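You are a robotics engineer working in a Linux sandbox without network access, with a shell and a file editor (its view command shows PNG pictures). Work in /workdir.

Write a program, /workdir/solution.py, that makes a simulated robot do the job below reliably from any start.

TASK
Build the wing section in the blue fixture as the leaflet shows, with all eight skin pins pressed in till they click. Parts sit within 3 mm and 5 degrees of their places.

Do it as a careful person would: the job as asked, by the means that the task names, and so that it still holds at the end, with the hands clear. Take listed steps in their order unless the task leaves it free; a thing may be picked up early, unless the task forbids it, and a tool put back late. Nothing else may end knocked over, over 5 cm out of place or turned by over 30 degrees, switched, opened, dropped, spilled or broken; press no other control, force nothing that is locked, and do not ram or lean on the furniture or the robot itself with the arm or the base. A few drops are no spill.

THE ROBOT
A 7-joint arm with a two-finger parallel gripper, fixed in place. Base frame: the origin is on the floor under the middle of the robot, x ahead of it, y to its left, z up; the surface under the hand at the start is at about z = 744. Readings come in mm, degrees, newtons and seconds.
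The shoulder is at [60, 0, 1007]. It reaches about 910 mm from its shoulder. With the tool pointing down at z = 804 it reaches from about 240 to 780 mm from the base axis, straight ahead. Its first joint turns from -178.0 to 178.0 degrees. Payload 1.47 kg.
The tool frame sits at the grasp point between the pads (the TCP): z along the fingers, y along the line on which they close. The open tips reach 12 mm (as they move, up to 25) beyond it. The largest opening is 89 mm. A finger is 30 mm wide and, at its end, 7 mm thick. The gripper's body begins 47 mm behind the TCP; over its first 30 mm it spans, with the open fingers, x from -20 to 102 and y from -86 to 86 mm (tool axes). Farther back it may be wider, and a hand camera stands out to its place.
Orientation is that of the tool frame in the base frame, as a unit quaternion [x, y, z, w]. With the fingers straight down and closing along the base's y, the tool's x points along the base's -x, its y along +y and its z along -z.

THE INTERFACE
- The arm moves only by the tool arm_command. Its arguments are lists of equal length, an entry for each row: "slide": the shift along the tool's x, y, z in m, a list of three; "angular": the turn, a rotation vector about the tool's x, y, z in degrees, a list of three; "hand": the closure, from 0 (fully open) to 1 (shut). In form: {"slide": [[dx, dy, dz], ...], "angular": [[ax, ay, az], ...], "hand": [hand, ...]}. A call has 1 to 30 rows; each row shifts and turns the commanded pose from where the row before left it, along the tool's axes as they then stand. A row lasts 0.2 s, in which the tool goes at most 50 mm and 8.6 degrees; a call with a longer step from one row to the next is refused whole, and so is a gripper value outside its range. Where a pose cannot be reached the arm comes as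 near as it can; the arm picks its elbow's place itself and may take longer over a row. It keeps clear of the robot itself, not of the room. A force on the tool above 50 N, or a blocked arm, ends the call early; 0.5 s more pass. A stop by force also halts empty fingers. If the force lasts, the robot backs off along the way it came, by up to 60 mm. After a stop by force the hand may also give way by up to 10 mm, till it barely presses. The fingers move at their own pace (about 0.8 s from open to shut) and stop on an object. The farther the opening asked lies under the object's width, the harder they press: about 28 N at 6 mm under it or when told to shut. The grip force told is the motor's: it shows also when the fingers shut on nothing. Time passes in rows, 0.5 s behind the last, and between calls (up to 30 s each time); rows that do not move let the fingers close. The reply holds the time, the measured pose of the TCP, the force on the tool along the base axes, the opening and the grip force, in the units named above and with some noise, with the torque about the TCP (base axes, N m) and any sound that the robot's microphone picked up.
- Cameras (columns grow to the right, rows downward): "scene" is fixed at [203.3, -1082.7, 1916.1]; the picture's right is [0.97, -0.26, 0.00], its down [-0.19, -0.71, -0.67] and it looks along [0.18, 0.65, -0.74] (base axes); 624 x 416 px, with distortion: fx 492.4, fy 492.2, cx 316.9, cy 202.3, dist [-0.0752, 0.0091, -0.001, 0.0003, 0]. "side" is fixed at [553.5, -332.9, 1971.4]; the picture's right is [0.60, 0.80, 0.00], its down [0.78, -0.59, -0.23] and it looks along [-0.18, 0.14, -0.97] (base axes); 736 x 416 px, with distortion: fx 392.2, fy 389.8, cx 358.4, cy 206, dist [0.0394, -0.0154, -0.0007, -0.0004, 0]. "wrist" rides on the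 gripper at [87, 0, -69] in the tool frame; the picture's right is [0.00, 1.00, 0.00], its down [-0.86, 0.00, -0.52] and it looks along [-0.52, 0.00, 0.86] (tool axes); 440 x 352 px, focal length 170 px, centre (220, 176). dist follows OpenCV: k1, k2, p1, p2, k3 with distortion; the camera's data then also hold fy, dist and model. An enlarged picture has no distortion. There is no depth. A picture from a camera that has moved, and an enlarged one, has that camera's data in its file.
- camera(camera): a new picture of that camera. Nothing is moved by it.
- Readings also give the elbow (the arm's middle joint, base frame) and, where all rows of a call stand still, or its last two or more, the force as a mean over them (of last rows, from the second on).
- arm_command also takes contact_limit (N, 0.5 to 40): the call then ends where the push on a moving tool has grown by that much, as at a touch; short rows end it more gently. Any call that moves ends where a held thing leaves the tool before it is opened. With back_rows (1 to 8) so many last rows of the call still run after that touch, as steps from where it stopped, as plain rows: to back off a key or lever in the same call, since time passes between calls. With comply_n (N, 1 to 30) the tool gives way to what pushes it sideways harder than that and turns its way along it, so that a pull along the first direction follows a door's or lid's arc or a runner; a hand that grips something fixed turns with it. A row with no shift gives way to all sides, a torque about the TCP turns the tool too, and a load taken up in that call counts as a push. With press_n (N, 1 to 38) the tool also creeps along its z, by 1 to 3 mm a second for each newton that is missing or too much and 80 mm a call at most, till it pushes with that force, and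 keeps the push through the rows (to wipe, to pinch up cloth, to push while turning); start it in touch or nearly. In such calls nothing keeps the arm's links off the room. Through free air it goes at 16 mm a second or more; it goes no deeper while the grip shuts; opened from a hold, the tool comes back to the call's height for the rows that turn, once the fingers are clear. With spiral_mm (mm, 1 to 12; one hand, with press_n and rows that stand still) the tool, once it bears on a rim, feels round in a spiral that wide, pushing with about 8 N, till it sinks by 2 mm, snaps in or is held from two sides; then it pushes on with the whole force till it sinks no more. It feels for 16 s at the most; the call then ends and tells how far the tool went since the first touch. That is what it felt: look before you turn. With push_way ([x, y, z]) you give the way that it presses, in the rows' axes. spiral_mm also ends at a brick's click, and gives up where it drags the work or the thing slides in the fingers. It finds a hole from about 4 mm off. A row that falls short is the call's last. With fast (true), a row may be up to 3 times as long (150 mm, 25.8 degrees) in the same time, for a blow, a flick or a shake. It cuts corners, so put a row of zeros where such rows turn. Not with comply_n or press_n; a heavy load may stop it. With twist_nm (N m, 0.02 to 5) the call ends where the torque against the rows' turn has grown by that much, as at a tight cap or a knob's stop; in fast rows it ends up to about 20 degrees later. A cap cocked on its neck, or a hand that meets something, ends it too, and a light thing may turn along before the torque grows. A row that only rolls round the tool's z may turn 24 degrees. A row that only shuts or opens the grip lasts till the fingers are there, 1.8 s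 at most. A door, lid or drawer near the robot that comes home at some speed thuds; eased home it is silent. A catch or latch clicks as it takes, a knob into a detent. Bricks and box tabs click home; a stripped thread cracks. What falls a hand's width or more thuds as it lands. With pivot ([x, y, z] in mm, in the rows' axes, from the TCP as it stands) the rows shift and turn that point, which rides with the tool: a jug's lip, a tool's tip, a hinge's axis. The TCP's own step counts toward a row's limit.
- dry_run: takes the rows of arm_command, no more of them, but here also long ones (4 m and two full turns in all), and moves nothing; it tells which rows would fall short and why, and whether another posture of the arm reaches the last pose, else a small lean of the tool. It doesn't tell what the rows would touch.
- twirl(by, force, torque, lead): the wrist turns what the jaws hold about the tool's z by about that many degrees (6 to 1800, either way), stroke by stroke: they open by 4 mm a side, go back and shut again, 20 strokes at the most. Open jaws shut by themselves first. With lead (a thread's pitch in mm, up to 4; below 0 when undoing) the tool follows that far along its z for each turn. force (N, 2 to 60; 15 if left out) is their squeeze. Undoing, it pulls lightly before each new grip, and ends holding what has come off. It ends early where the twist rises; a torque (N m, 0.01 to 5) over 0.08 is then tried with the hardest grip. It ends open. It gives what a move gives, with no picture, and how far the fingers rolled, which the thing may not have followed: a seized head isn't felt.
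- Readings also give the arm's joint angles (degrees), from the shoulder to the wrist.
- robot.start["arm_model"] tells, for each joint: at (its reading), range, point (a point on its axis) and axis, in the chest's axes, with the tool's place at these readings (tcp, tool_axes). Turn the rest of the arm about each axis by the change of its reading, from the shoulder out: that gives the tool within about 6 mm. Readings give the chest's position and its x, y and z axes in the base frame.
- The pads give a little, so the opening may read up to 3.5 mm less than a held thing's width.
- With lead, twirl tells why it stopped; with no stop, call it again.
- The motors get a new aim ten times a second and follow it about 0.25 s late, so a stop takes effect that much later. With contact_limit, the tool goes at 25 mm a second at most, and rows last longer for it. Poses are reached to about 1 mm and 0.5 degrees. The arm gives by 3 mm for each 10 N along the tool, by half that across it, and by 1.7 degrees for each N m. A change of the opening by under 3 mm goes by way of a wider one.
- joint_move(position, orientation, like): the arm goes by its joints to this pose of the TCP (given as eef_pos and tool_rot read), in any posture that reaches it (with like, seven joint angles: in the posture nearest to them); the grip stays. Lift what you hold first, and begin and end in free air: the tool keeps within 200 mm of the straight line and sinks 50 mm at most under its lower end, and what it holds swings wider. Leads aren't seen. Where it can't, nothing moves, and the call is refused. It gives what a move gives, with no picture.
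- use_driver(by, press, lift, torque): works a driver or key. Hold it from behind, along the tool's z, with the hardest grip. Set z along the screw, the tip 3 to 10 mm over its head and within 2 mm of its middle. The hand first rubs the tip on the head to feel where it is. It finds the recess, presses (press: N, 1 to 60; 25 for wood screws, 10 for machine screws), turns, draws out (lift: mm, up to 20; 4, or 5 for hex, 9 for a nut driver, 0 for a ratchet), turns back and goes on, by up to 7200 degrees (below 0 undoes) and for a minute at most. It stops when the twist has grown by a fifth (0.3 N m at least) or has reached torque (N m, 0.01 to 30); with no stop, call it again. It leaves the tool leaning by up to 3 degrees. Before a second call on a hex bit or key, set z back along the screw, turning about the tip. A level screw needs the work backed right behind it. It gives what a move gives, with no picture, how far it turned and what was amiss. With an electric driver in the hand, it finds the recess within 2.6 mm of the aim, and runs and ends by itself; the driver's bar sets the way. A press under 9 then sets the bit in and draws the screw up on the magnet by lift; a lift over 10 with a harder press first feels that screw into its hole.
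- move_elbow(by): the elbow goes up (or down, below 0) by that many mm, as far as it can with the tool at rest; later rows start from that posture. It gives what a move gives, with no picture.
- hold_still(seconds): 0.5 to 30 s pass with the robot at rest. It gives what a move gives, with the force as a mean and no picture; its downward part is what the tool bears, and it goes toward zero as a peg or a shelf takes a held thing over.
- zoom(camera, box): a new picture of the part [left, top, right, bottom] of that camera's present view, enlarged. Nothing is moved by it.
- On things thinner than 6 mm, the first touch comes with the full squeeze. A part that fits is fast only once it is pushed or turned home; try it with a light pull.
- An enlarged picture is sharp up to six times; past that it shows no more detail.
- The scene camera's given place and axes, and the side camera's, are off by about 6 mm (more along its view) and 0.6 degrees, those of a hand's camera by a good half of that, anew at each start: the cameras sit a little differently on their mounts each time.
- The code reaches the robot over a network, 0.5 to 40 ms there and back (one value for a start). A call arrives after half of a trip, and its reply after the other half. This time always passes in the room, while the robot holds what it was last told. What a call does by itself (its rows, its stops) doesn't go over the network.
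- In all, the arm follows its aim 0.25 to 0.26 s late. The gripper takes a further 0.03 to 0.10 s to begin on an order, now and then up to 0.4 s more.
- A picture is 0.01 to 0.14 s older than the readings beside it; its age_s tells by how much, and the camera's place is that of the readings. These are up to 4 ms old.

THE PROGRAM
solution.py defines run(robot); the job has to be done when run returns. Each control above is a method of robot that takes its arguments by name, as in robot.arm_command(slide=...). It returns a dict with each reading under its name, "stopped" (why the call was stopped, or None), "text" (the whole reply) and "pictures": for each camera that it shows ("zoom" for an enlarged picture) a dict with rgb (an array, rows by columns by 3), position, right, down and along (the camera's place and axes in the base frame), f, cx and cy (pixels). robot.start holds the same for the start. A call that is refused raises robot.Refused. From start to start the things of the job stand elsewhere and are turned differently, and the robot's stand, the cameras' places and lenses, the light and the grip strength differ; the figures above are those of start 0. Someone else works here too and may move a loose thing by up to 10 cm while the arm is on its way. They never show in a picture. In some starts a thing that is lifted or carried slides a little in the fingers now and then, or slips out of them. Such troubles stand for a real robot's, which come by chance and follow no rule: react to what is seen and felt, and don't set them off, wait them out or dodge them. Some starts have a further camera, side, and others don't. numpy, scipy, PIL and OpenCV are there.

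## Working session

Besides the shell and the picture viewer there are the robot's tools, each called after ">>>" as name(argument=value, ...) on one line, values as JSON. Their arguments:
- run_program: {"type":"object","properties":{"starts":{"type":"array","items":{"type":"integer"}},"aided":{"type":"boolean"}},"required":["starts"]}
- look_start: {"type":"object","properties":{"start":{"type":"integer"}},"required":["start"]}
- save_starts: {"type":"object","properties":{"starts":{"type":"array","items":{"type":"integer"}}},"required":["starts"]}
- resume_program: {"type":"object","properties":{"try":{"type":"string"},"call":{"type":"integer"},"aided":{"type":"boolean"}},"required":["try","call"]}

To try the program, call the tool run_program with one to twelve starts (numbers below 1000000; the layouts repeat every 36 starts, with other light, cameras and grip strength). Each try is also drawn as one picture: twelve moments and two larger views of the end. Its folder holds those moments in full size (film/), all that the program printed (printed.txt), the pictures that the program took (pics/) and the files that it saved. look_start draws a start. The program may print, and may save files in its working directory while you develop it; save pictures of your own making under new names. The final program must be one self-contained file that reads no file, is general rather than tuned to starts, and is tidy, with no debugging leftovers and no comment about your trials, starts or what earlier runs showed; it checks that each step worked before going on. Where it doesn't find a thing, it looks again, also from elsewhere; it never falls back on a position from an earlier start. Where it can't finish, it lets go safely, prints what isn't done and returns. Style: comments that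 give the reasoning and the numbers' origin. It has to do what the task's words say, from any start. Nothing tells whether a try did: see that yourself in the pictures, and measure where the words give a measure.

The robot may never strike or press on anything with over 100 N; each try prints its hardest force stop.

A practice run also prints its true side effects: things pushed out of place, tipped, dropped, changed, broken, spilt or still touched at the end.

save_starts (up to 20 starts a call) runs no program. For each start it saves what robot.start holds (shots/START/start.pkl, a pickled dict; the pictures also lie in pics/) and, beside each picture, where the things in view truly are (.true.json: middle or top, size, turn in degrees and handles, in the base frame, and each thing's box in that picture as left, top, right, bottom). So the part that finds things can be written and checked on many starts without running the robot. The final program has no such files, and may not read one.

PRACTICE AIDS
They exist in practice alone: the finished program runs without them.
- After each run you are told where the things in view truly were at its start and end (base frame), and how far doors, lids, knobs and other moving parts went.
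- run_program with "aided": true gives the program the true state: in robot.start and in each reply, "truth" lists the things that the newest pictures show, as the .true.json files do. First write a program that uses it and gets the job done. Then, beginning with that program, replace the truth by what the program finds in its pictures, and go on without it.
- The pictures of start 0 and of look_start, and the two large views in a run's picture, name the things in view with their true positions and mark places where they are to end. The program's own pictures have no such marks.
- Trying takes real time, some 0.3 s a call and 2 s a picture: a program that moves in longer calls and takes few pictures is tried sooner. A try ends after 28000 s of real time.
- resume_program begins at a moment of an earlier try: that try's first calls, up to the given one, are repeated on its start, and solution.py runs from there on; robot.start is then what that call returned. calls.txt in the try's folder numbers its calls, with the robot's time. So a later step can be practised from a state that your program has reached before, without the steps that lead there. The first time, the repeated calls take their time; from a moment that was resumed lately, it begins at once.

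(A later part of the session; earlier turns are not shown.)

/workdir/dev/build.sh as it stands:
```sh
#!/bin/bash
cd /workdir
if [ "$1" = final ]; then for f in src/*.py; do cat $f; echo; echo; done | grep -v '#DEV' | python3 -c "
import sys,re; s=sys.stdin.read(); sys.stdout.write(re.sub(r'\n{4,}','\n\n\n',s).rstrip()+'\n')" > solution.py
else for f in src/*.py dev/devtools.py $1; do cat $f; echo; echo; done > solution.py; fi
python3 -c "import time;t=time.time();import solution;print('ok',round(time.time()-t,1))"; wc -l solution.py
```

```bash
cd /workdir && sed -n 80,400p src/60_job.py
```

```text
    def look(self, target, distance, yaw, pitch):
        """Take the camera to a viewpoint, or to the nearest one that the arm reaches with room to spare (if any)."""
        arm, scene = self.arm, self.scene
        T = scene.viewpoint(target, distance, yaw, pitch)
        relief = scene.stand is not None and scene.relief(scene.bench, 700)
        for inward, up in sorted(((i, u) for i in range(-180, 400, 30) for u in (0, 50, 100, 160)), key=norm):
            at = pose(-inward * arm.outward(T[:3, 3]) + (0, 0, up)) @ T
            if arm.reaches(at) and (not relief or relief.room(hand_points(at, arm.gap), 20) > 25):
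                return self.travel(at)

    # ---- finding things

    def find_fixture(self):
        """The start's pictures give places to look at; failing those, the camera sweeps the space in front of the robot."""
        scene, arm = self.scene, self.arm
        views = [View(picture) for picture in self.robot.start["pictures"].values()]
        places = [T[:3, 3] for T in scene.fixture_guesses(views, (400, 0), 650, 2)]
        places = [p for p in places if 250 < norm(p[:2]) < 850]
        places += [apply(turn("z", a), (480, 0, BENCH_Z)) for a in (0, 45, -45, 90, -90)]
        arm.fingers(0)  # shut fingers hide least
        for place in places:
            self.look(place, 420, heading(arm.outward(place)), 12)
            view = scene.picture()
            scene.fixture = scene.confirm_fixture(view, place)
            if scene.fixture is not None:
                return view
        raise GiveUp("the blue fixture is nowhere to be seen")

    def survey(self):
        """Look the bench over from above the stand's top, then the fixture from close by, and list the parts."""
        scene = self.scene
        views = [self.find_fixture()]
        F, yaw = scene.fixture, heading(scene.fixture[:, 0])
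        for y in (420, 200, -200, -420):
            self.look(apply(F, (110, y, -12)), 440, yaw, 16)
            views += [scene.picture(), scene.picture(apply(F, [(-180, y, 0), (220, y, 0)]))]
        scene.calibrate(views)
        scene.find_bench(views)
        scene.find_stand(views)
        for turned, pitch in ((0, 15), (90, -13), (-90, -13), (0, -13)):
            self.look(apply(scene.fixture, (10, 0, 0)), 290, yaw + turned, pitch)
            views.append(scene.picture(apply(scene.fixture, FIXTURE.corners)))
        if scene.calibrate(views) < 0.7:
            raise GiveUp("the fixture doesn't match its pictures well enough to work on")
        scene.find_holders(views)
        scene.find_loose(views)
        # A part on the bench's front edge shows against the wood only from beyond that edge.
        front = [(scene.extent[0] + 20, y, 30) for y in (-330, 330)]
        for x, y, pitch in front + [(0, -400, 5), (0, 420, 5), (280, -400, 28), (280, 420, 28), (-60, -200, 0), (-60, 200, 0)]:
            if scene.missing():
                self.look(apply(F, (x, y, -12)), 400, yaw, pitch)
                views += [scene.picture(), scene.picture(apply(F, [(x - 180, y, 0), (x + 180, y, 0)]))]
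                scene.find_bench(views)
                scene.find_holders(views)
                scene.find_loose(views)
        if scene.missing():
            raise GiveUp("not found: " + ", ".join(scene.missing()))

    def views_of(self, target, distance, radius):
        """Pictures of a spot from four sides, each some 30 degrees off the vertical where the arm allows."""
        yaw, views = heading(self.arm.outward(target)), []
        around = target + radius * np.array([(1, 0, 0), (-1, 0, 0), (0, 1, 0), (0, -1, 0)])
        for turned, pitch in ((70, -12), (0, -10), (0, 30), (-70, -12)):
            self.look(target, distance, yaw + turned, pitch)
            views.append(self.scene.picture(around))
        return views

    def overview(self):
        """Pictures that together show each place on the bench at least twice."""
        bench, views = self.scene.bench, []
        for x, y in ((-40, -450), (200, -450), (200, -150), (-40, -150), (-40, 150), (200, 150), (200, 450), (-40, 450)):
            self.look(apply(bench, (x, y, 0)), 400, heading(bench[:, 0]), 5 + x / 12)
            views.append(self.scene.picture())
        return views

    def hunt(self, part):
        """Search for a lost part: where it was last known, then all over the bench; and measure it from close by."""
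        scene, kind = self.scene, part.kind
        self.arm.fingers(0)
        radius = 50 if kind is PIN else 150
        for everywhere in (False, True):
            if everywhere:
                score, T = scene.locate(part, self.overview(), scene.extent, 4, [part.T, part.rest])
            else:
                x, y = np.clip(apply(inv(scene.bench), part.middle())[:2], scene.extent[::2], scene.extent[1::2])
                views = self.views_of(apply(scene.bench, (x, y, 20)), 330, radius + 100)
                score, T = scene.locate(part, views, square(x, y, 240), 3, [part.T, part.rest])
            for leeway in (25, np.inf):  # close-ups that were aimed beside it are taken again
                if score < 0.3:
                    break
                aim = apply(T, kind.middle)
                views = self.views_of(aim, 170 + radius / 2, max(radius, 90))
                region = square(*apply(inv(scene.bench), aim)[:2], radius)
                score, T = scene.locate(part, views, region, 2 if kind is PIN else 3, [T])
                devlog('hunt', kind.name, apply(inv(scene.fixture), T[:3, 3]), T[:3, 2], score); devtruth(self, part, T)  #DEV
                if score > kind.proof and norm(apply(T, kind.middle) - aim) < leeway:
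                    part.T, part.lost = T, False
                    if slant(T[:3, 2]) < 0.1 and kind not in (RIB, PIN):
                        part.rest = T
                    scene.check_neighbours(part, views)
                    scene.check_stand(part, views)
                    return
        print(f"A {kind.name} has gone astray and can't be found")
        scene.parts.remove(part)

    # ---- taking a part

    def awkwardness(self, T):
        """A cost for a hand that is tilted, or turned away from the pose with its camera outward."""
        turned = heading(T[..., 0]) - heading(self.arm.outward(T[..., :3, 3]))
        return slant(-T[..., 2]) / 8 + abs((turned + 180) % 360 - 180) / 200

    def grasps(self, parts, grips):
        """All ways to take one of these parts for which the hand has room and reach, the best first."""
        arm, scene, options, ready = self.arm, self.scene, [], []

        @lru_cache(maxsize=None)
        def relief(part, *up):
            return scene.relief(frame_along(part.middle(), np.array(up)), 300)

        for part in parts:
            if part.askew() or not scene.covered(apply(part.T, part.kind.ridge), scene.strays()):
                poses = part.T @ np.reshape([(grip.start, grip.T) for grip in grips], (-1, 2, 4, 4))
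                costs, leans = self.awkwardness(poses[:, 0]), slant(-poses[..., 2]).max(1)
                options += [(cost + grip.cost + 3 * part.tried.count(grip.cost), part, grip)
                            for cost, grip, lean in zip(costs, grips, leans) if lean < STEEPEST]
        for cost, part, grip in sorted(options, key=lambda option: option[0]):
            while ready and ready[0].cost <= cost:
                yield ready.pop(0)
            T = part.T @ grip.start
            if not arm.stretches_to(T) or self.is_blocked(T):
                continue
            up = unit(np.round(25 * way_up(T)) / 25)  # rounded, so that like grips share a relief
            # (opening to spare, room beside the fingers, cost): a finger's place is good to 1.5 mm.
            for spare, margin, penalty in ((14, 5, 0), (10, 3, 0.5), (7, 2, 1.5), (5, 1, 3.5)):
                opening = min(grip.span + spare, FULL_GAP) if grip.width else 0
                if relief(part, *up).room(hand_points(T, opening), margin) > 0.5:
                    for run_up in (60, 40, 20):
                        grasp = Grasp(part, grip, opening, up, run_up, cost + penalty)
                        if (all(arm.reaches(grasp.above(distance)) for distance in (LOOK_HEIGHT, run_up, 0))
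                                and relief(part, 0, 0, 1).room(hand_points(grasp.above(run_up), opening), margin) > 0.5):
                            ready = sorted(ready + [grasp], key=lambda grasp: grasp.cost)
                            break
                    break
        yield from ready

    def targets(self, part, seat):
        """Where a part may be set in upright, as (pose, relief round it, cost, purpose).

        Its seat, unless a stray part lies there; and for a rib that has fallen or is in the way, the rack's free slots.
        """
        scene, kind = self.scene, part.kind
        places = [] if seat is None else [(seat, 0, "seat", scene.strays())]
        if kind is RIB and (part.askew() or seat is None):
            places += [(scene.rack @ slot @ way, 3, "stand", scene.parts)
                       for slot in SLOTS for way in (np.eye(4), shift(20) @ turn("z", 180))]
        return [(T, scene.relief(level(T), 260, [part]), cost, purpose) for T, cost, purpose, others in places
                if not scene.covered(apply(T, kind.ridge - (0, 0, kind.top)), [p for p in others if p is not part])]

    def plan(self, targets):
        """The best way to take a part so that the hand also has room at one of that part's targets."""
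        arm, best, best_cost = self.arm, None, np.inf
        parts = [part for part in targets if targets[part]]
        for grasp in self.grasps(parts, parts[0].kind.grips) if parts else []:
            if grasp.cost >= best_cost:
                break
            kind = grasp.part.kind
            for (target, relief, extra, purpose), same in product(targets[grasp.part], kind.turns):
                there = target @ same @ grasp.grip.T
                short = self.shortfall(relief, there, grasp.grip.width)
                cost = grasp.cost + extra + (short > 0) + self.awkwardness(there) / 2
                if (short <= kind.early and cost < best_cost and not self.is_blocked(there)
                        and arm.reaches(there) and arm.reaches(shift(z=70) @ there)):
                    best, best_cost, grasp.goal, grasp.purpose = grasp, cost, target @ same, purpose
        return best

    def places_for(self, grasp):
        """Where a part might be moved to, near places first: the poses that it passes, and how it comes to rest."""
        scene, part, kind = self.scene, grasp.part, grasp.part.kind
        if grasp.grip.drag:
            # Out of a gap between two things there is only a narrow fan of ways, along the part's length.
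            fan = np.array([0, 3, -3, 8, -8])
            all_round = heading(part.T[:, 0]) + np.r_[fan, 180 + fan, 30:180:30, 210:360:30]
            ways = all_round if grasp.grip.width else grasp.grip.way + fan
            for distance, way in product((30, 60, 100, 150, 220, 300), ways):
                path = [pose(s * turn("z", way)[:3, 0]) @ part.T for s in range(5, distance + 1, 5)]
                yield path, path[-1]
            return
        flat = scene.laid_flat(kind, turn("x", 90) if grasp.grip.topple else part.T)
        held = flat = turn("z", -heading(flat[:, kind.axis])) @ shift(*-apply(flat, kind.middle)[:2], -scene.bench[2, 3]) @ flat
        if grasp.grip.topple:  # let go on its top edge and 35 degrees off the vertical, it falls on its side
            edge = shift(y=apply(flat, (0, 0, kind.top))[1])
            held = edge @ turn("x", 55) @ inv(edge) @ flat
        elif kind is RIB and abs(flat[2, 1]) > 0.9:  # on its side: across the rack's teeth, a finger gets under its edge
            for y, yaw in product((-60, 60, -45, 45, -25, 25, 0), (0, 180)):
                T = scene.rack @ shift(10, y, TEETH_TOP) @ turn("z", yaw) @ flat
                yield [T], T
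        elif kind is SPAR and abs(flat[2, 1]) > 0.9:
            # Let go with its middle 6 mm beyond the rack's edge, it tips off, top up: it stands, or leans there at 45 degrees.
            held = flat = turn("z", 90 - heading(flat[:, 2])) @ flat
            landing = [(x, y, -TEETH_TOP) for x in range(-120, 121, 20) for y in range(-40, 0, 5)]
            for x, side in product((10, 40, -20, 52, -32), (180, 0)):
                edge = scene.rack @ shift(x) @ turn("z", side) @ shift(0, -84, TEETH_TOP)
                if not scene.covered(apply(edge, landing), [p for p in scene.parts if p is not part and p.seat is None]):
                    yield [edge @ shift(0, -6) @ flat], edge @ turn("x", 45) @ shift(0, -12.4) @ flat
        x0, x1, y0, y1 = scene.extent
        spots = np.random.default_rng(0).uniform((x0, y0, 0, 0), (x1, y1, 360, 500), (20000, 4))  # x, y, heading, luck
        distance = norm(spots[:, :2] - apply(inv(scene.bench), part.middle())[:2], axis=1)
        for x, y, yaw, _ in spots[np.argsort(distance + spots[:, 3])]:
            spot = scene.bench @ shift(x, y) @ turn("z", yaw)
            yield [spot @ held], spot @ flat

    def moves(self, part):
        """The ways to move a part that have room and reach: at most 60 for each of the best holds, near ones first."""
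        arm, scene, kind = self.arm, self.scene, part.kind
        relief = scene.relief(scene.bench, 700, [part])

        def feasible(grasp):
            body = np.vstack([kind.shape.points, hand_points(grasp.grip.T, grasp.opening)])
            for path, outcome in self.places_for(grasp):
                T = path[-1] @ grasp.grip.T
                points = apply(outcome if grasp.grip.topple else path[-1], kind.shape.points[::3])
                if (scene.on_bench(points, 25) and (grasp.grip.drag or relief.room(points, 8) > -1)
                        and all(relief.room(apply(S, body), 0) > -1 for S in path)
                        and arm.reaches(T) and arm.reaches(shift(z=100) @ T)):
                    move = copy(grasp)
                    move.goal, move.outcome, move.purpose = path[-1], outcome, "aside"
                    yield move

        grips = kind.handles + (kind.grips if part.askew() or kind is SKIN else [])
        holds = [grasp for drag in (False, True)
                 for grasp in islice(self.grasps([part], [g for g in grips if g.drag == drag]), 4)]
        for grasp in chain(sorted(holds, key=lambda grasp: grasp.cost), self.grasps([part], pokes(part))):
            yield from islice(feasible(grasp), 60)

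    def plan_aside(self, part, targets):
        """For a part that can't be taken as it lies: a way to move it to where it can be, or at least off the fixture."""
        liftable = [grip for grip in part.kind.handles if not (grip.drag or grip.topple)]
        now, on_fixture, fallback = part.T, self.scene.on_fixture(part), None
        stuck = not any(self.grasps([part], liftable))  # then it is a step forward if it can be lifted afterwards
        for move in self.moves(part):
            part.T = move.outcome
            works = self.plan({part: targets}) or (stuck or move.grip.topple) and any(self.grasps([part], liftable))
            if on_fixture and not self.scene.on_fixture(part):
                fallback = fallback or move
            part.T = now
            if works:
                return move
        return fallback

    def options(self, kind, seat):
        """Grasps that get the job on (or None, where a plan fails), from the most direct to the last resort."""
        scene = self.scene
        loose = [p for p in scene.parts if p.kind is kind and p.seat is None]
        targets = {part: self.targets(part, seat) for part in loose}
        loose = [part for part in loose if targets[part] or part.askew()]
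        movable = [p for p in scene.parts if len(p.tried) < MOST_GRASPS]
        for askew in (True, False):  # a stray part goes first: more parts round it would only box it in
            group = [part for part in loose if part.askew() == askew]
            yield self.plan({part: targets[part] for part in group})
            yield from (self.plan_aside(part, targets[part]) for part in group if part in movable)
        for part in loose:  # what is in its way is moved first: a seated rib back to the rack, a loose part along the bench
            others = [p for p in movable if p is not part and scene.in_the_way(p, part)]
            yield self.plan({p: self.targets(p, None) for p in others if p.kind is kind is RIB and p.seat is not None})
            yield from (move for p in others if p.seat is None and p.kind in (SPAR, STRINGER, SKIN)
                        for move in self.moves(p) if not scene.in_the_way(Part(p.kind, move.outcome), part, 20))
        for part in loose:  # as far out of its corner as it will go, to take a new hold from there
            if part in movable:
                yield max(self.moves(part), key=lambda move: norm(move.outcome[:3, 3] - part.T[:3, 3]), default=None)

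    def choose(self, kind, seat):
        grasp = next(filter(None, self.options(kind, seat)), None)
        if grasp is None:
            raise GiveUp(f"there is no way to take the next {kind.name}")
        return grasp

    @staticmethod
    def shortfall(relief, T, width):
        """How far above the pose T the hand has to stop, to have room for letting go."""
        return max(0, 1.5 - relief.room(hand_points(T, width + 7), 2))

    def approach(self, wanted, seat):
        """Choose a grasp, hover over the part and measure it there; it may have been moved since it was last seen."""
        scene = self.scene
        for _ in range(3):
            grasp = self.choose(wanted, seat)
            part, kind = grasp.part, grasp.part.kind
            devgrasp(self, grasp)  #DEV
            self.travel(grasp.above(LOOK_HEIGHT))
            self.arm.fingers(grasp.opening)
            if part.askew():
                free, spread = BARELY, None
            else:
                free = {PIN: (3, 3, 0.3, 1, 1, 0), RIB: (10, 3, 0.3, 1.5, 0.1, 1)}.get(kind, ON_BENCH)
                spread = None if kind in (PIN, RIB) else (60, 10, 0, 0, 0, 3)
            T, score = scene.measure(part, part.T, level(part.T), [scene.portrait(kind, part.T)], free, spread)
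            moved = norm(offset(part.T, T)[:3])
            devlog('hover', kind.name, offset(part.T, T), score); devtruth(self, part, T)  #DEV
            if score < kind.proof + (-0.1 if part.askew() else 0.1):
                part.lost = True
                raise Setback(f"a {kind.name} is not where it was")
            part.rest, part.T = part.rest if part.askew() else T, T
            if moved < 3:
                return grasp
        raise Setback(f"the {kind.name}'s place is uncertain")

    def take(self, grasp):
        """Come down, grip, and see that the part is between the fingers as planned."""
        arm, scene, part, grip = self.arm, self.scene, grasp.part, grasp.grip
        try:
            part.seat, part.lost = None, True  # till it is known to be in the hand
            part.tried.append(grip.cost)
            arm.move(grasp.above(60))
            free = all(arm.move(grasp.above(distance), step=10, contact_limit=TOUCH) for distance in (grasp.run_up, 0))
            if not free and norm(offset(grasp.above(0), arm.T)[:3]) > 2.5:
                self.blocked.append(grasp.above(0))
                raise Setback(f"the fingers met something on the way down to a {part.kind.name}")
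            if grip.sink and not arm.stopped:
                arm.move(grasp.above(-grip.sink), step=1, contact_limit=3)
            if not grip.width:  # a poke: the part stays outside the fingers
                scene.held, scene.grip, self.width = part, inv(grip.T), 0
```

```bash
cd /workdir && sed -n 400,691p src/60_job.py
```

```text
                scene.held, scene.grip, self.width = part, inv(grip.T), 0
                return
            # The pads square the part up and centre it; only its shift and tilt between them stay as they were.
            slip = offset(grasp.above(0), arm.T) * (1, 0, 1, 0, 1, 0)
            if grip.span > grip.width:  # slowly, so that the part has time to turn
                arm.fingers(grip.width + 3, rows=round((grip.span - grip.width) / 4))
            arm.fingers(0)
            devlog('grasped', arm.gap, arm.force, slip)  #DEV
            if abs(arm.gap - grip.width) > PAD_GIVE:
                raise Setback(f"the fingers shut to {arm.gap} mm, not on the {part.kind.name}")
            scene.held, scene.grip, self.width = part, inv(grip.T @ nudge(slip)), grip.width
            if self.measure_hold() > (10 if grip.span == grip.width else 25) or scene.runs_on():
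                raise Setback(f"the {part.kind.name} does not lie between the fingers as planned")
        except Setback:
            scene.held = None
            arm.fingers(grasp.opening)
            for distance in (grasp.run_up, LOOK_HEIGHT):
                if grasp.above(distance)[2, 3] > arm.aim[2, 3]:
                    arm.move(grasp.above(distance))
            raise
        part.T, part.lost = arm.T @ scene.grip, False

    def lift(self, grasp):
        arm = self.arm
        arm.move(pose(15 * grasp.up) @ arm.aim, step=8)
        self.check_hold()
        if grasp.part.kind is PIN:
            self.glide(grasp.goal[:3, 3])
        arm.rise(self.climb(arm.aim))
        devdrop(self, 'lift')  #DEV
        self.check_hold()

    def glide(self, toward):
        """Carry the held part low over the bench as far as there is room: a pin that falls from higher up bounces away."""
        arm, scene = self.arm, self.scene
        arm.rise(8, step=8)
        devdrop(self, 'socket')  #DEV
        relief = scene.relief(scene.bench, 700)
        points = np.vstack([hand_points(arm.aim, self.width), apply(arm.aim @ scene.grip, scene.held.kind.shape.points)])[::2]
        line, move = (toward - arm.aim[:3, 3]) * (1, 1, 0), np.zeros(3)
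        for s in range(10, int(norm(line)), 10):
            step = s * unit(line)
            if relief.room(points + step, 4 if s < 100 else 35) < 3 or not arm.stretches_to(pose(step) @ arm.aim):
                break
            move = step
        devlog('glide', move, norm(line)); devdrop(self, 'glide', move)  #DEV
        if not arm.move(pose(move) @ arm.aim, step=30):
            raise Setback("stopped on the way: " + arm.stopped)

    def move_aside(self, grasp):
        """Drag or carry the held part to its goal on the bench."""
        arm, scene, part = self.arm, self.scene, grasp.part
        if grasp.grip.drag:
            arm.move(pose(grasp.goal[:3, 3] - part.T[:3, 3] + (0, 0, 1)) @ arm.aim, step=5, contact_limit=15)
        else:
            self.lift(grasp)
            self.carry_over(grasp.goal)
            if arm.move(shift(z=12) @ grasp.goal @ inv(scene.grip), step=12, contact_limit=TOUCH):
                arm.rise(-25, step=3, contact_limit=4)
        self.let_go()
        part.T, part.lost = grasp.outcome, True

    def climb(self, T):
        """How far the tool must rise from T for the held part to clear the work. Pins stand 40 mm over the skin."""
        scene = self.scene
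        lowest = min(apply(T @ scene.grip, scene.held.kind.shape.points)[:, 2].min(), hand_points(T, self.width)[:, 2].min())
        return max(15, scene.fixture[2, 3] + CARRY + 20 * (scene.held.kind is PIN) - lowest)

    def holding(self):
        return self.arm.gap > max(self.width - PAD_GIVE, 1.5)

    def check_hold(self):
        if not self.holding():
            raise Setback(f"the {self.scene.held.kind.name} slipped out of the fingers")

    def measure_hold(self, in_the_open=False):
        """See how the part sits in the fingers; tell by how many mm that has changed. Low down it may be hidden."""
        scene, kind, before = self.scene, self.scene.held.kind, self.scene.grip
        self.check_hold()
        grip, score = scene.in_fingers()
        devlog('hold', offset(shift(z=18), grip @ inv(before) @ shift(z=18)), score); devtruth(self, scene.held, self.arm.T @ grip)  #DEV
        if score > kind.proof - 0.15:  # the pads cover some of its edges
            scene.grip = grip
        elif in_the_open:
            raise Setback(f"the {kind.name} can't be made out in the fingers")
        return norm(apply(scene.grip, kind.middle) - apply(before, kind.middle))

    # ---- setting it in

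    def carry_over(self, target):
        home = target @ inv(self.scene.grip)
        self.travel(shift(z=self.climb(home)) @ home)
        self.measure_hold(in_the_open=True)

    def lower(self, target):
        """Bring the held part down into its guides, feeling about where it lands on them. Tells whether it got in."""
        arm, scene, kind = self.arm, self.scene, self.scene.held.kind
        relief = scene.relief(level(target), 260)
        self.carry_over(target)
        arm.snapped = False
        for dx, dy in FEEL:
            home = target @ shift(dx, dy) @ inv(scene.grip)
            short = self.shortfall(relief, home, self.width)
            arm.move(shift(z=kind.lead + 7) @ home, step=12, contact_limit=TOUCH)  # it may slip and stand in the fingers' way
            self.check_hold()
            arm.move(shift(z=short or -4) @ home, step=4, contact_limit=TOUCH)
            self.check_hold()
            if arm.stopped == SHORT:
                break
            if kind is PIN and not short and offset(target, arm.T @ scene.grip)[2] < 7:
                for _ in range(2):  # its last 3 mm take about 10 N, and the snap itself may end a push
                    arm.move(shift(z=-8) @ home, step=2, contact_limit=14)
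                    devlog('push', offset(target, arm.T @ scene.grip), arm.force, bool(arm.stopped))  #DEV
                    if arm.force[2] > 8:
                        break
            if arm.snapped and kind is PIN:
                return True
            self.measure_hold()
            d = offset(target, arm.T @ scene.grip)
            devlog('in', (dx, dy), d, 'short', short, arm.force, bool(arm.stopped))  #DEV
            if d[2] < min(short, kind.early) + HOME and slant((arm.T @ scene.grip)[:3, 2]) < (10 if kind is PIN else 3):
                return True
            arm.move(shift(z=kind.lead + 7) @ home, step=6)
            self.measure_hold()
        return False

    def let_go(self):
        arm, scene = self.arm, self.scene
        scene.held.T = arm.T @ scene.grip
        arm.fingers(self.width + 7)
        scene.held = None
        arm.move(pose(30 * way_up(arm.aim)) @ arm.aim, step=8)
        arm.rise(max(15, scene.fixture[2, 3] + 130 - hand_points(arm.aim, arm.gap)[:, 2].min()))

    def press(self, part, point, floor, force):
        """Push a point of a part down to the height `floor` with the shut finger tips. Tells how far above it they stop.

        The aim goes no deeper than the arm gives under that force (0.3 mm for each N), so a late stop does no harm.
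        """
        arm = self.arm
        arm.fingers(0)
        poses = [level(part.T) @ turn("z", a) @ fingers_down() for a in (0, 180)]
        T = pose(point - part.T[:3, 3]) @ min(poses, key=self.awkwardness)
        self.travel(shift(z=45) @ T)
        arm.move(shift(z=8) @ T, step=12, contact_limit=TOUCH)
        arm.move(shift(z=floor - point[2] - 0.3 * force - 1) @ T, step=3, contact_limit=force)
        devlog('press', offset(T, arm.T), arm.force, bool(arm.stopped))  #DEV
        height = apply(arm.T, (0, 0, tip_depth(0)))[2] - floor
        arm.move(shift(z=70) @ T, step=15)
        return height

    def inspect(self, part, seat):
        """Look at a part in its seat from aside, where its height shows. Gives its offset, or None if it isn't there."""
        arm, scene, kind = self.arm, self.scene, part.kind
        arm.fingers(0)
        if kind is PIN:
            self.look(apply(seat, kind.middle), 170, heading(arm.outward(seat[:3, 3])), -15)
        else:
            poses = [seat @ turn("z", a) @ shift(0, y, 130) @ fingers_down() for a in (0, 180) for y in (-100, 100)]
            relief = scene.relief(scene.bench, 400)
            poses = [T for T in poses if arm.reaches(T) and relief.room(hand_points(T, 0), 20) > 25]
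            self.travel(min(poses, key=lambda T: abs(arm.posture(T) - arm.joints).max()))
        free = (0.7, 0.7, 4, 2, 2, 0) if kind is PIN else (2, 0.5, 5, 1, 3, 0.3)
        part.T, score = scene.measure(part, seat, seat, [scene.portrait(kind, seat)], free, (4, 1, 20, 0, 8, 0))
        d = offset(seat, part.T)
        devlog('seated', kind.name, d, score); devtruth(self, part)  #DEV
        return d if score > kind.proof and norm(d[:2]) < 3 and d[2] > -4 else None

    def push_home(self, part, seat):
        """See that a part that is in its guides is right down, and push it where it is not."""
        kind, felt = part.kind, np.inf
        for pushes in range(4):
            d = self.inspect(part, seat)
            if d is None:
                break
            part.clicked |= self.arm.snapped
            height = min(d[2], abs(felt) - 0.5)  # by sight or by touch; either is good to about 1 mm
            # A pin that hasn't clicked stands 3 mm high. A pitch of 1 degree lifts the end of a long part by 2 mm.
            if (height < 1 and (part.clicked or pushes > 1)) if kind is PIN else height + 2 * abs(d[4]) < 2.5:
                part.T = part.seat = part.rest = seat
                self.arm.snapped = False
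                return
            along = 0 if kind is PIN else np.clip(-20 * d[4], -45, 45)
            point = apply(part.T, (along, 35 * (kind is SKIN), kind.top))
            felt = self.press(part, point, seat[2, 3] + kind.top, 20 + 5 * pushes if kind is PIN else 15)
        part.lost = True
        raise Setback(f"the {kind.name} does not sit in its place")

    def tidy_up(self):
        """After a setback: put a part that is still held back where it was taken, or else note where it fell."""
        arm, part = self.arm, self.scene.held
        if part is None:
            return
        if self.holding():
            try:
                arm.rise(self.climb(arm.aim))
                (self.carry_over if part.askew() else self.lower)(part.T)
            except Setback as why:
                print(f"It can't be put back: {why}")
        if self.holding():
            arm.rise(-200, step=10, contact_limit=4)  # never let go in the air
        self.let_go()
        part.lost = True

    def fit_in(self, kind, seat):
        """Do the next thing that it takes to fill this seat."""
        scene = self.scene
        for _ in range(3):  # a search may show that a neighbour has moved too
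            for part in [p for p in scene.parts if p.lost]:
                self.hunt(part)
        loose = [(p, seat @ same) for p in scene.parts if p.kind is kind and p.seat is None for same in kind.turns]
        if not loose:
            raise GiveUp(f"there is no {kind.name} left")
        part, there = min(loose, key=lambda pair: norm(offset(pair[1], pair[0].T)))
        d = offset(there, part.T)
        if norm(d[:2]) > 3 or slant(part.T[:3, 2]) > 8 or d[2] > kind.lead - 2:  # none stands in the seat's guides yet
            grasp = self.approach(kind, seat)
            for stray in scene.strays():  # it may lean on the part that is taken now
                close = norm(stray.middle() - grasp.part.middle()) < 2.5 * kind.shape.points.max()
                stray.lost |= close and stray is not grasp.part
            self.take(grasp)
            if grasp.purpose == "aside":
                return self.move_aside(grasp)
            part, there = grasp.part, grasp.goal
            self.lift(grasp)
            if not self.lower(there):
                self.blocked.append(there @ grasp.grip.T)
                if kind is SPAR and len(self.open_seats(SPAR)) == 2:  # till a spar holds them, the ribs can lean
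                    self.doubt(RIB)
                raise Setback(f"the {kind.name} won't go into its place")
            self.let_go()
            if grasp.purpose == "stand":
                part.T = part.rest = there
                return
        self.push_home(part, there)

    def doubt(self, kind):
        """Have the seated parts of this kind inspected again."""
        for part in self.scene.parts:
            if part.kind is kind:
                part.seat = None

    def open_seats(self, kind):
        filled = [part.seat[:3, 3] for part in self.scene.parts if part.kind is kind and part.seat is not None]
        seats = [self.scene.fixture @ seat for seat in kind.seats]
        return [seat for seat in seats if not any(norm(seat[:3, 3] - p) < 5 for p in filled)]

    def build(self):
        """Fill the seats in the leaflet's order. After a setback the layer is checked again before it is covered."""
        self.survey()
        shaken = set()
        for _ in range(MOST_TRIES):
            kind = next((kind for kind in STEPS if self.open_seats(kind) or kind in shaken), None)
            if kind is None:
                return
            if devstop(self, kind): return  #DEV
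            if not self.open_seats(kind):
                shaken.remove(kind)
                self.doubt(kind)
            try:
                self.fit_in(kind, self.open_seats(kind)[0])
            except Setback as why:
                print(f"Trying again: {why}")
                devlog('SETBACK', why)  #DEV
                self.setbacks += 1
                self.tidy_up()
                if self.setbacks > MOST_SETBACKS:
                    raise GiveUp("too much has gone wrong") from why
                shaken.add(kind)
        raise GiveUp("the work makes no headway")

    def leave(self):
        """Put down what is still held, and take the hand up and away from the work."""
        self.tidy_up()
        self.arm.rise(80, contact_limit=15)

    def undone(self):
        seated = [part.kind for part in self.scene.parts if part.seat is not None]
        return [f"{len(kind.seats) - seated.count(kind)} x {kind.name}"
                for kind in STEPS if seated.count(kind) < len(kind.seats)]


def run(robot):
    job = Job(robot)
    try:
        job.build()
    except Exception as why:  # whatever it is, the hand must not be left holding something over the work
        print(f"Stopping: {why}")
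        devraise()  #DEV
    job.leave()
    undone = job.undone()
    print("Not in place: " + ", ".join(undone) if undone else "The wing section is built and all eight pins are home.")
```

```bash
cd /workdir && dev/build.sh final && cp solution.py old/solution_final_2100.py && rm -rf old/src_2100 && cp -r src old/src_2100 && awk 'length>128' solution.py | wc -l; grep -n -i -E "dev|truth|open\(|pickle|trial|start [0-9]|earlier|debug|imwrite" solution.py | head -20; python3 -m pyflakes solution.py 2>/dev/null; sed -n 1,180p solution.py
```

```text
ok 0.8
1968 solution.py
0
"""Builds the leaflet's wing section in the blue fixture: five ribs, two spars, two stringers, the skin, eight pins.

Everything is located by fitting edge models of the kit to pictures of the hand camera. The camera is calibrated
on the fixture first, so that its errors cancel between the place where a part is taken and its seat. Each part
is measured where it lies and again in the fingers, is lowered by touch, and is inspected before the next one.
A part that was moved or has slipped is searched for and taken as it lies.
"""
from copy import copy
from functools import lru_cache
from itertools import chain, islice, product

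import cv2
import numpy as np
from numpy.linalg import inv, norm
from scipy import ndimage
from scipy.spatial.transform import Rotation


# ---------------------------------------------------------------- poses and shapes
# Lengths are in mm and angles in degrees. A pose is a 4 x 4 matrix.


def pose(p=(0, 0, 0), R=None):
    T = np.eye(4)
    T[:3, 3] = p
    if R is not None:
        T[:3, :3] = R
    return T


def shift(x=0.0, y=0.0, z=0.0):
    return pose((x, y, z))


def turn(axis, angle):
    T, c, s = np.eye(4), np.cos(np.radians(angle)), np.sin(np.radians(angle))
    i, j = {"x": (1, 2), "y": (2, 0), "z": (0, 1)}[axis]
    T[i, i], T[i, j], T[j, i], T[j, j] = c, -s, s, c
    return T


def nudge(d):
    """The pose for a shift d[:3] and a rotation vector d[3:]; also for many at once."""
    T = np.zeros(d.shape[:-1] + (4, 4))
    T[..., :3, :3] = Rotation.from_rotvec(d[..., 3:].reshape(-1, 3), degrees=True).as_matrix().reshape(d.shape[:-1] + (3, 3))
    T[..., :3, 3], T[..., 3, 3] = d[..., :3], 1
    return T


def offset(A, B):
    """Shift and rotation vector that lead from pose A to pose B, in A's axes."""
    D = inv(A) @ B
    return np.r_[D[:3, 3], Rotation.from_matrix(D[:3, :3]).as_rotvec(degrees=True)]


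def apply(T, points):
    return np.asarray(points, float) @ T[:3, :3].T + T[:3, 3]


def heading(v):
    return np.degrees(np.arctan2(v[..., 1], v[..., 0]))


def slant(v):
    """The angle between a unit vector and the vertical."""
    return np.degrees(np.arccos(np.clip(v[..., 2], -1, 1)))


def level(T):
    """The level frame at a pose's origin, with the same heading."""
    return pose(T[:3, 3]) @ turn("z", heading(T[:, 0]))


def unit(v):
    return v / np.maximum(norm(v, axis=-1, keepdims=True), 1e-9)


def frame_along(p, z):
    """Some frame at p with this z axis."""
    x = unit(np.cross(np.eye(3)[np.argmin(abs(z))], z))
    return pose(p, np.c_[x, np.cross(z, x), z])


def circle(u, v, r, n=20):
    a = np.arange(n) * 2 * np.pi / n
    return np.c_[u + r * np.cos(a), v + r * np.sin(a)]


def rectangle(x, y):
    return np.array([(-x, -y), (x, -y), (x, y), (-x, y)], float)


def prism(outline, axis, lo, hi, taper=1.0):
    """Faces (corners, normal) and edges (two ends, two normals) of an outline drawn out along an axis."""
    flat = np.array(outline, float)
    ends = [np.insert(flat, axis, lo, axis=1), np.insert(taper * flat, axis, hi, axis=1)]
    e = np.eye(3)[axis]
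    sides = unit(np.cross(np.roll(ends[0], -1, 0) - ends[0], ends[1] - ends[0]))
    sides *= np.sign(np.sum(sides * (ends[0] - ends[0].mean(0)) * norm(np.roll(flat, -1, 0) - flat, axis=1)[:, None]))
    faces, edges = [(ends[0], -e), (ends[1], e)], []
    for i, n in enumerate(sides):
        j = (i + 1) % len(flat)
        faces.append((np.array([ends[0][i], ends[0][j], ends[1][j], ends[1][i]]), n))
        edges += [(ends[0][i], ends[0][j], n, -e), (ends[1][i], ends[1][j], n, e),
                  (ends[0][i], ends[1][i], n, sides[i - 1])]
    return faces, edges


def box(x0, x1, y0, y1, z0, z1):
    return prism([(x0, y0), (x1, y0), (x1, y1), (x0, y1)], 2, z0, z1)


def cone(z0, z1, r0, r1, n=14):
    return prism(circle(0, 0, r0, n), 2, z0, z1, r1 / r0)


def mark(outline, axis, level, side=1):
    """A line drawn on a face, such as a hole's rim: edges without faces."""
    ring = np.insert(np.array(outline, float), axis, level, axis=1)
    n = side * np.eye(3)[axis]
    return [], [(a, b, n, n) for a, b in zip(ring, np.roll(ring, -1, 0))]


def placed(pieces, T):
    """The same (colour, prism) pairs, moved to the pose T."""
    R = T[:3, :3]
    return [(colour, ([(apply(T, corners), R @ n) for corners, n in faces],
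                      [(apply(T, a), apply(T, b), R @ n1, R @ n2) for a, b, n1, n2 in edges]))
            for colour, (faces, edges) in pieces]


PAINTS = (None, "blue", "green", "gold", "orange", "red", "white", "grey", "polished", "black")
SKYWARD = 0.6  # a polished face looks grey only if its normal points up this much; otherwise it mirrors the bench


class Shape:
    """A body as the camera sees it: its faces, and points along its edges."""

    def __init__(self, pieces, step=4.0):
        """pieces: (colour, prism) pairs; a piece without a colour only hides what lies behind it."""
        faces = [(corners, n, PAINTS.index(colour)) for colour, (faces, _) in pieces for corners, n in faces]
        self.corners = np.vstack([corners for corners, _, _ in faces])
        self.starts = np.cumsum([0] + [len(corners) for corners, _, _ in faces])
        self.normals, self.paints = np.array([n for _, n, _ in faces]), np.array([colour for _, _, colour in faces])
        rows, colours = [], []
        for colour, (_, edges) in pieces:
            for a, b, n1, n2 in edges if colour else []:
                count = max(1, round(norm(b - a) / step))
                for s in (np.arange(count) + 0.5) / count:
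                    rows.append((a + s * (b - a), unit(b - a), n1, n2))
                    colours.append(colour)
        self.points, self.tangents, self.n1, self.n2 = np.array(rows).reshape(-1, 4, 3).transpose(1, 0, 2)
        self.colours = np.array(colours)
        bend = np.sum(self.n1 * self.n2, 1)
        self.distinct = (bend < 0.87) | (bend > 0.9999)  # a bend of over 30 degrees, or a drawn line

    def outline(self, k, C, up):
        """Of the edge points k, at the pose or poses C in a camera's frame whose vertical is `up`: their places,
        whether they bound the body's colour, whether both their faces show, and the way out of the colour."""
        R = np.swapaxes(C[..., :3, :3], -1, -2)
        Q, N1, N2 = self.points[k] @ R + C[..., None, :3, 3], self.n1[k] @ R, self.n2[k] @ R
        front1, front2 = np.sum(Q * N1, -1) < 0, np.sum(Q * N2, -1) < 0
        matt = self.colours[k] != "polished"
        plain1, plain2 = front1 & (matt | (N1 @ up > SKYWARD)), front2 & (matt | (N2 @ up > SKYWARD))
        out = np.where((front1 & front2)[..., None], np.where(plain1[..., None], N2, N1), N1 + N2)
        return Q, plain1 != plain2, front1, front2, out

    def placed(self, T):
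        moved = copy(self)
        moved.corners, moved.points = apply(T, self.corners), apply(T, self.points)
        moved.normals, moved.tangents, moved.n1, moved.n2 = (
            v @ T[:3, :3].T for v in (self.normals, self.tangents, self.n1, self.n2))
        return moved


# ---------------------------------------------------------------- the kit
# All sizes were measured in close-up pictures. The fixture's frame lies on top of its plate, midway
# between the dowels: x runs from the ribs' noses (the brass bar's side) to their tails, y along the span.

STATIONS = (-96, -48, 0, 48, 96)  # the combs' slots
```

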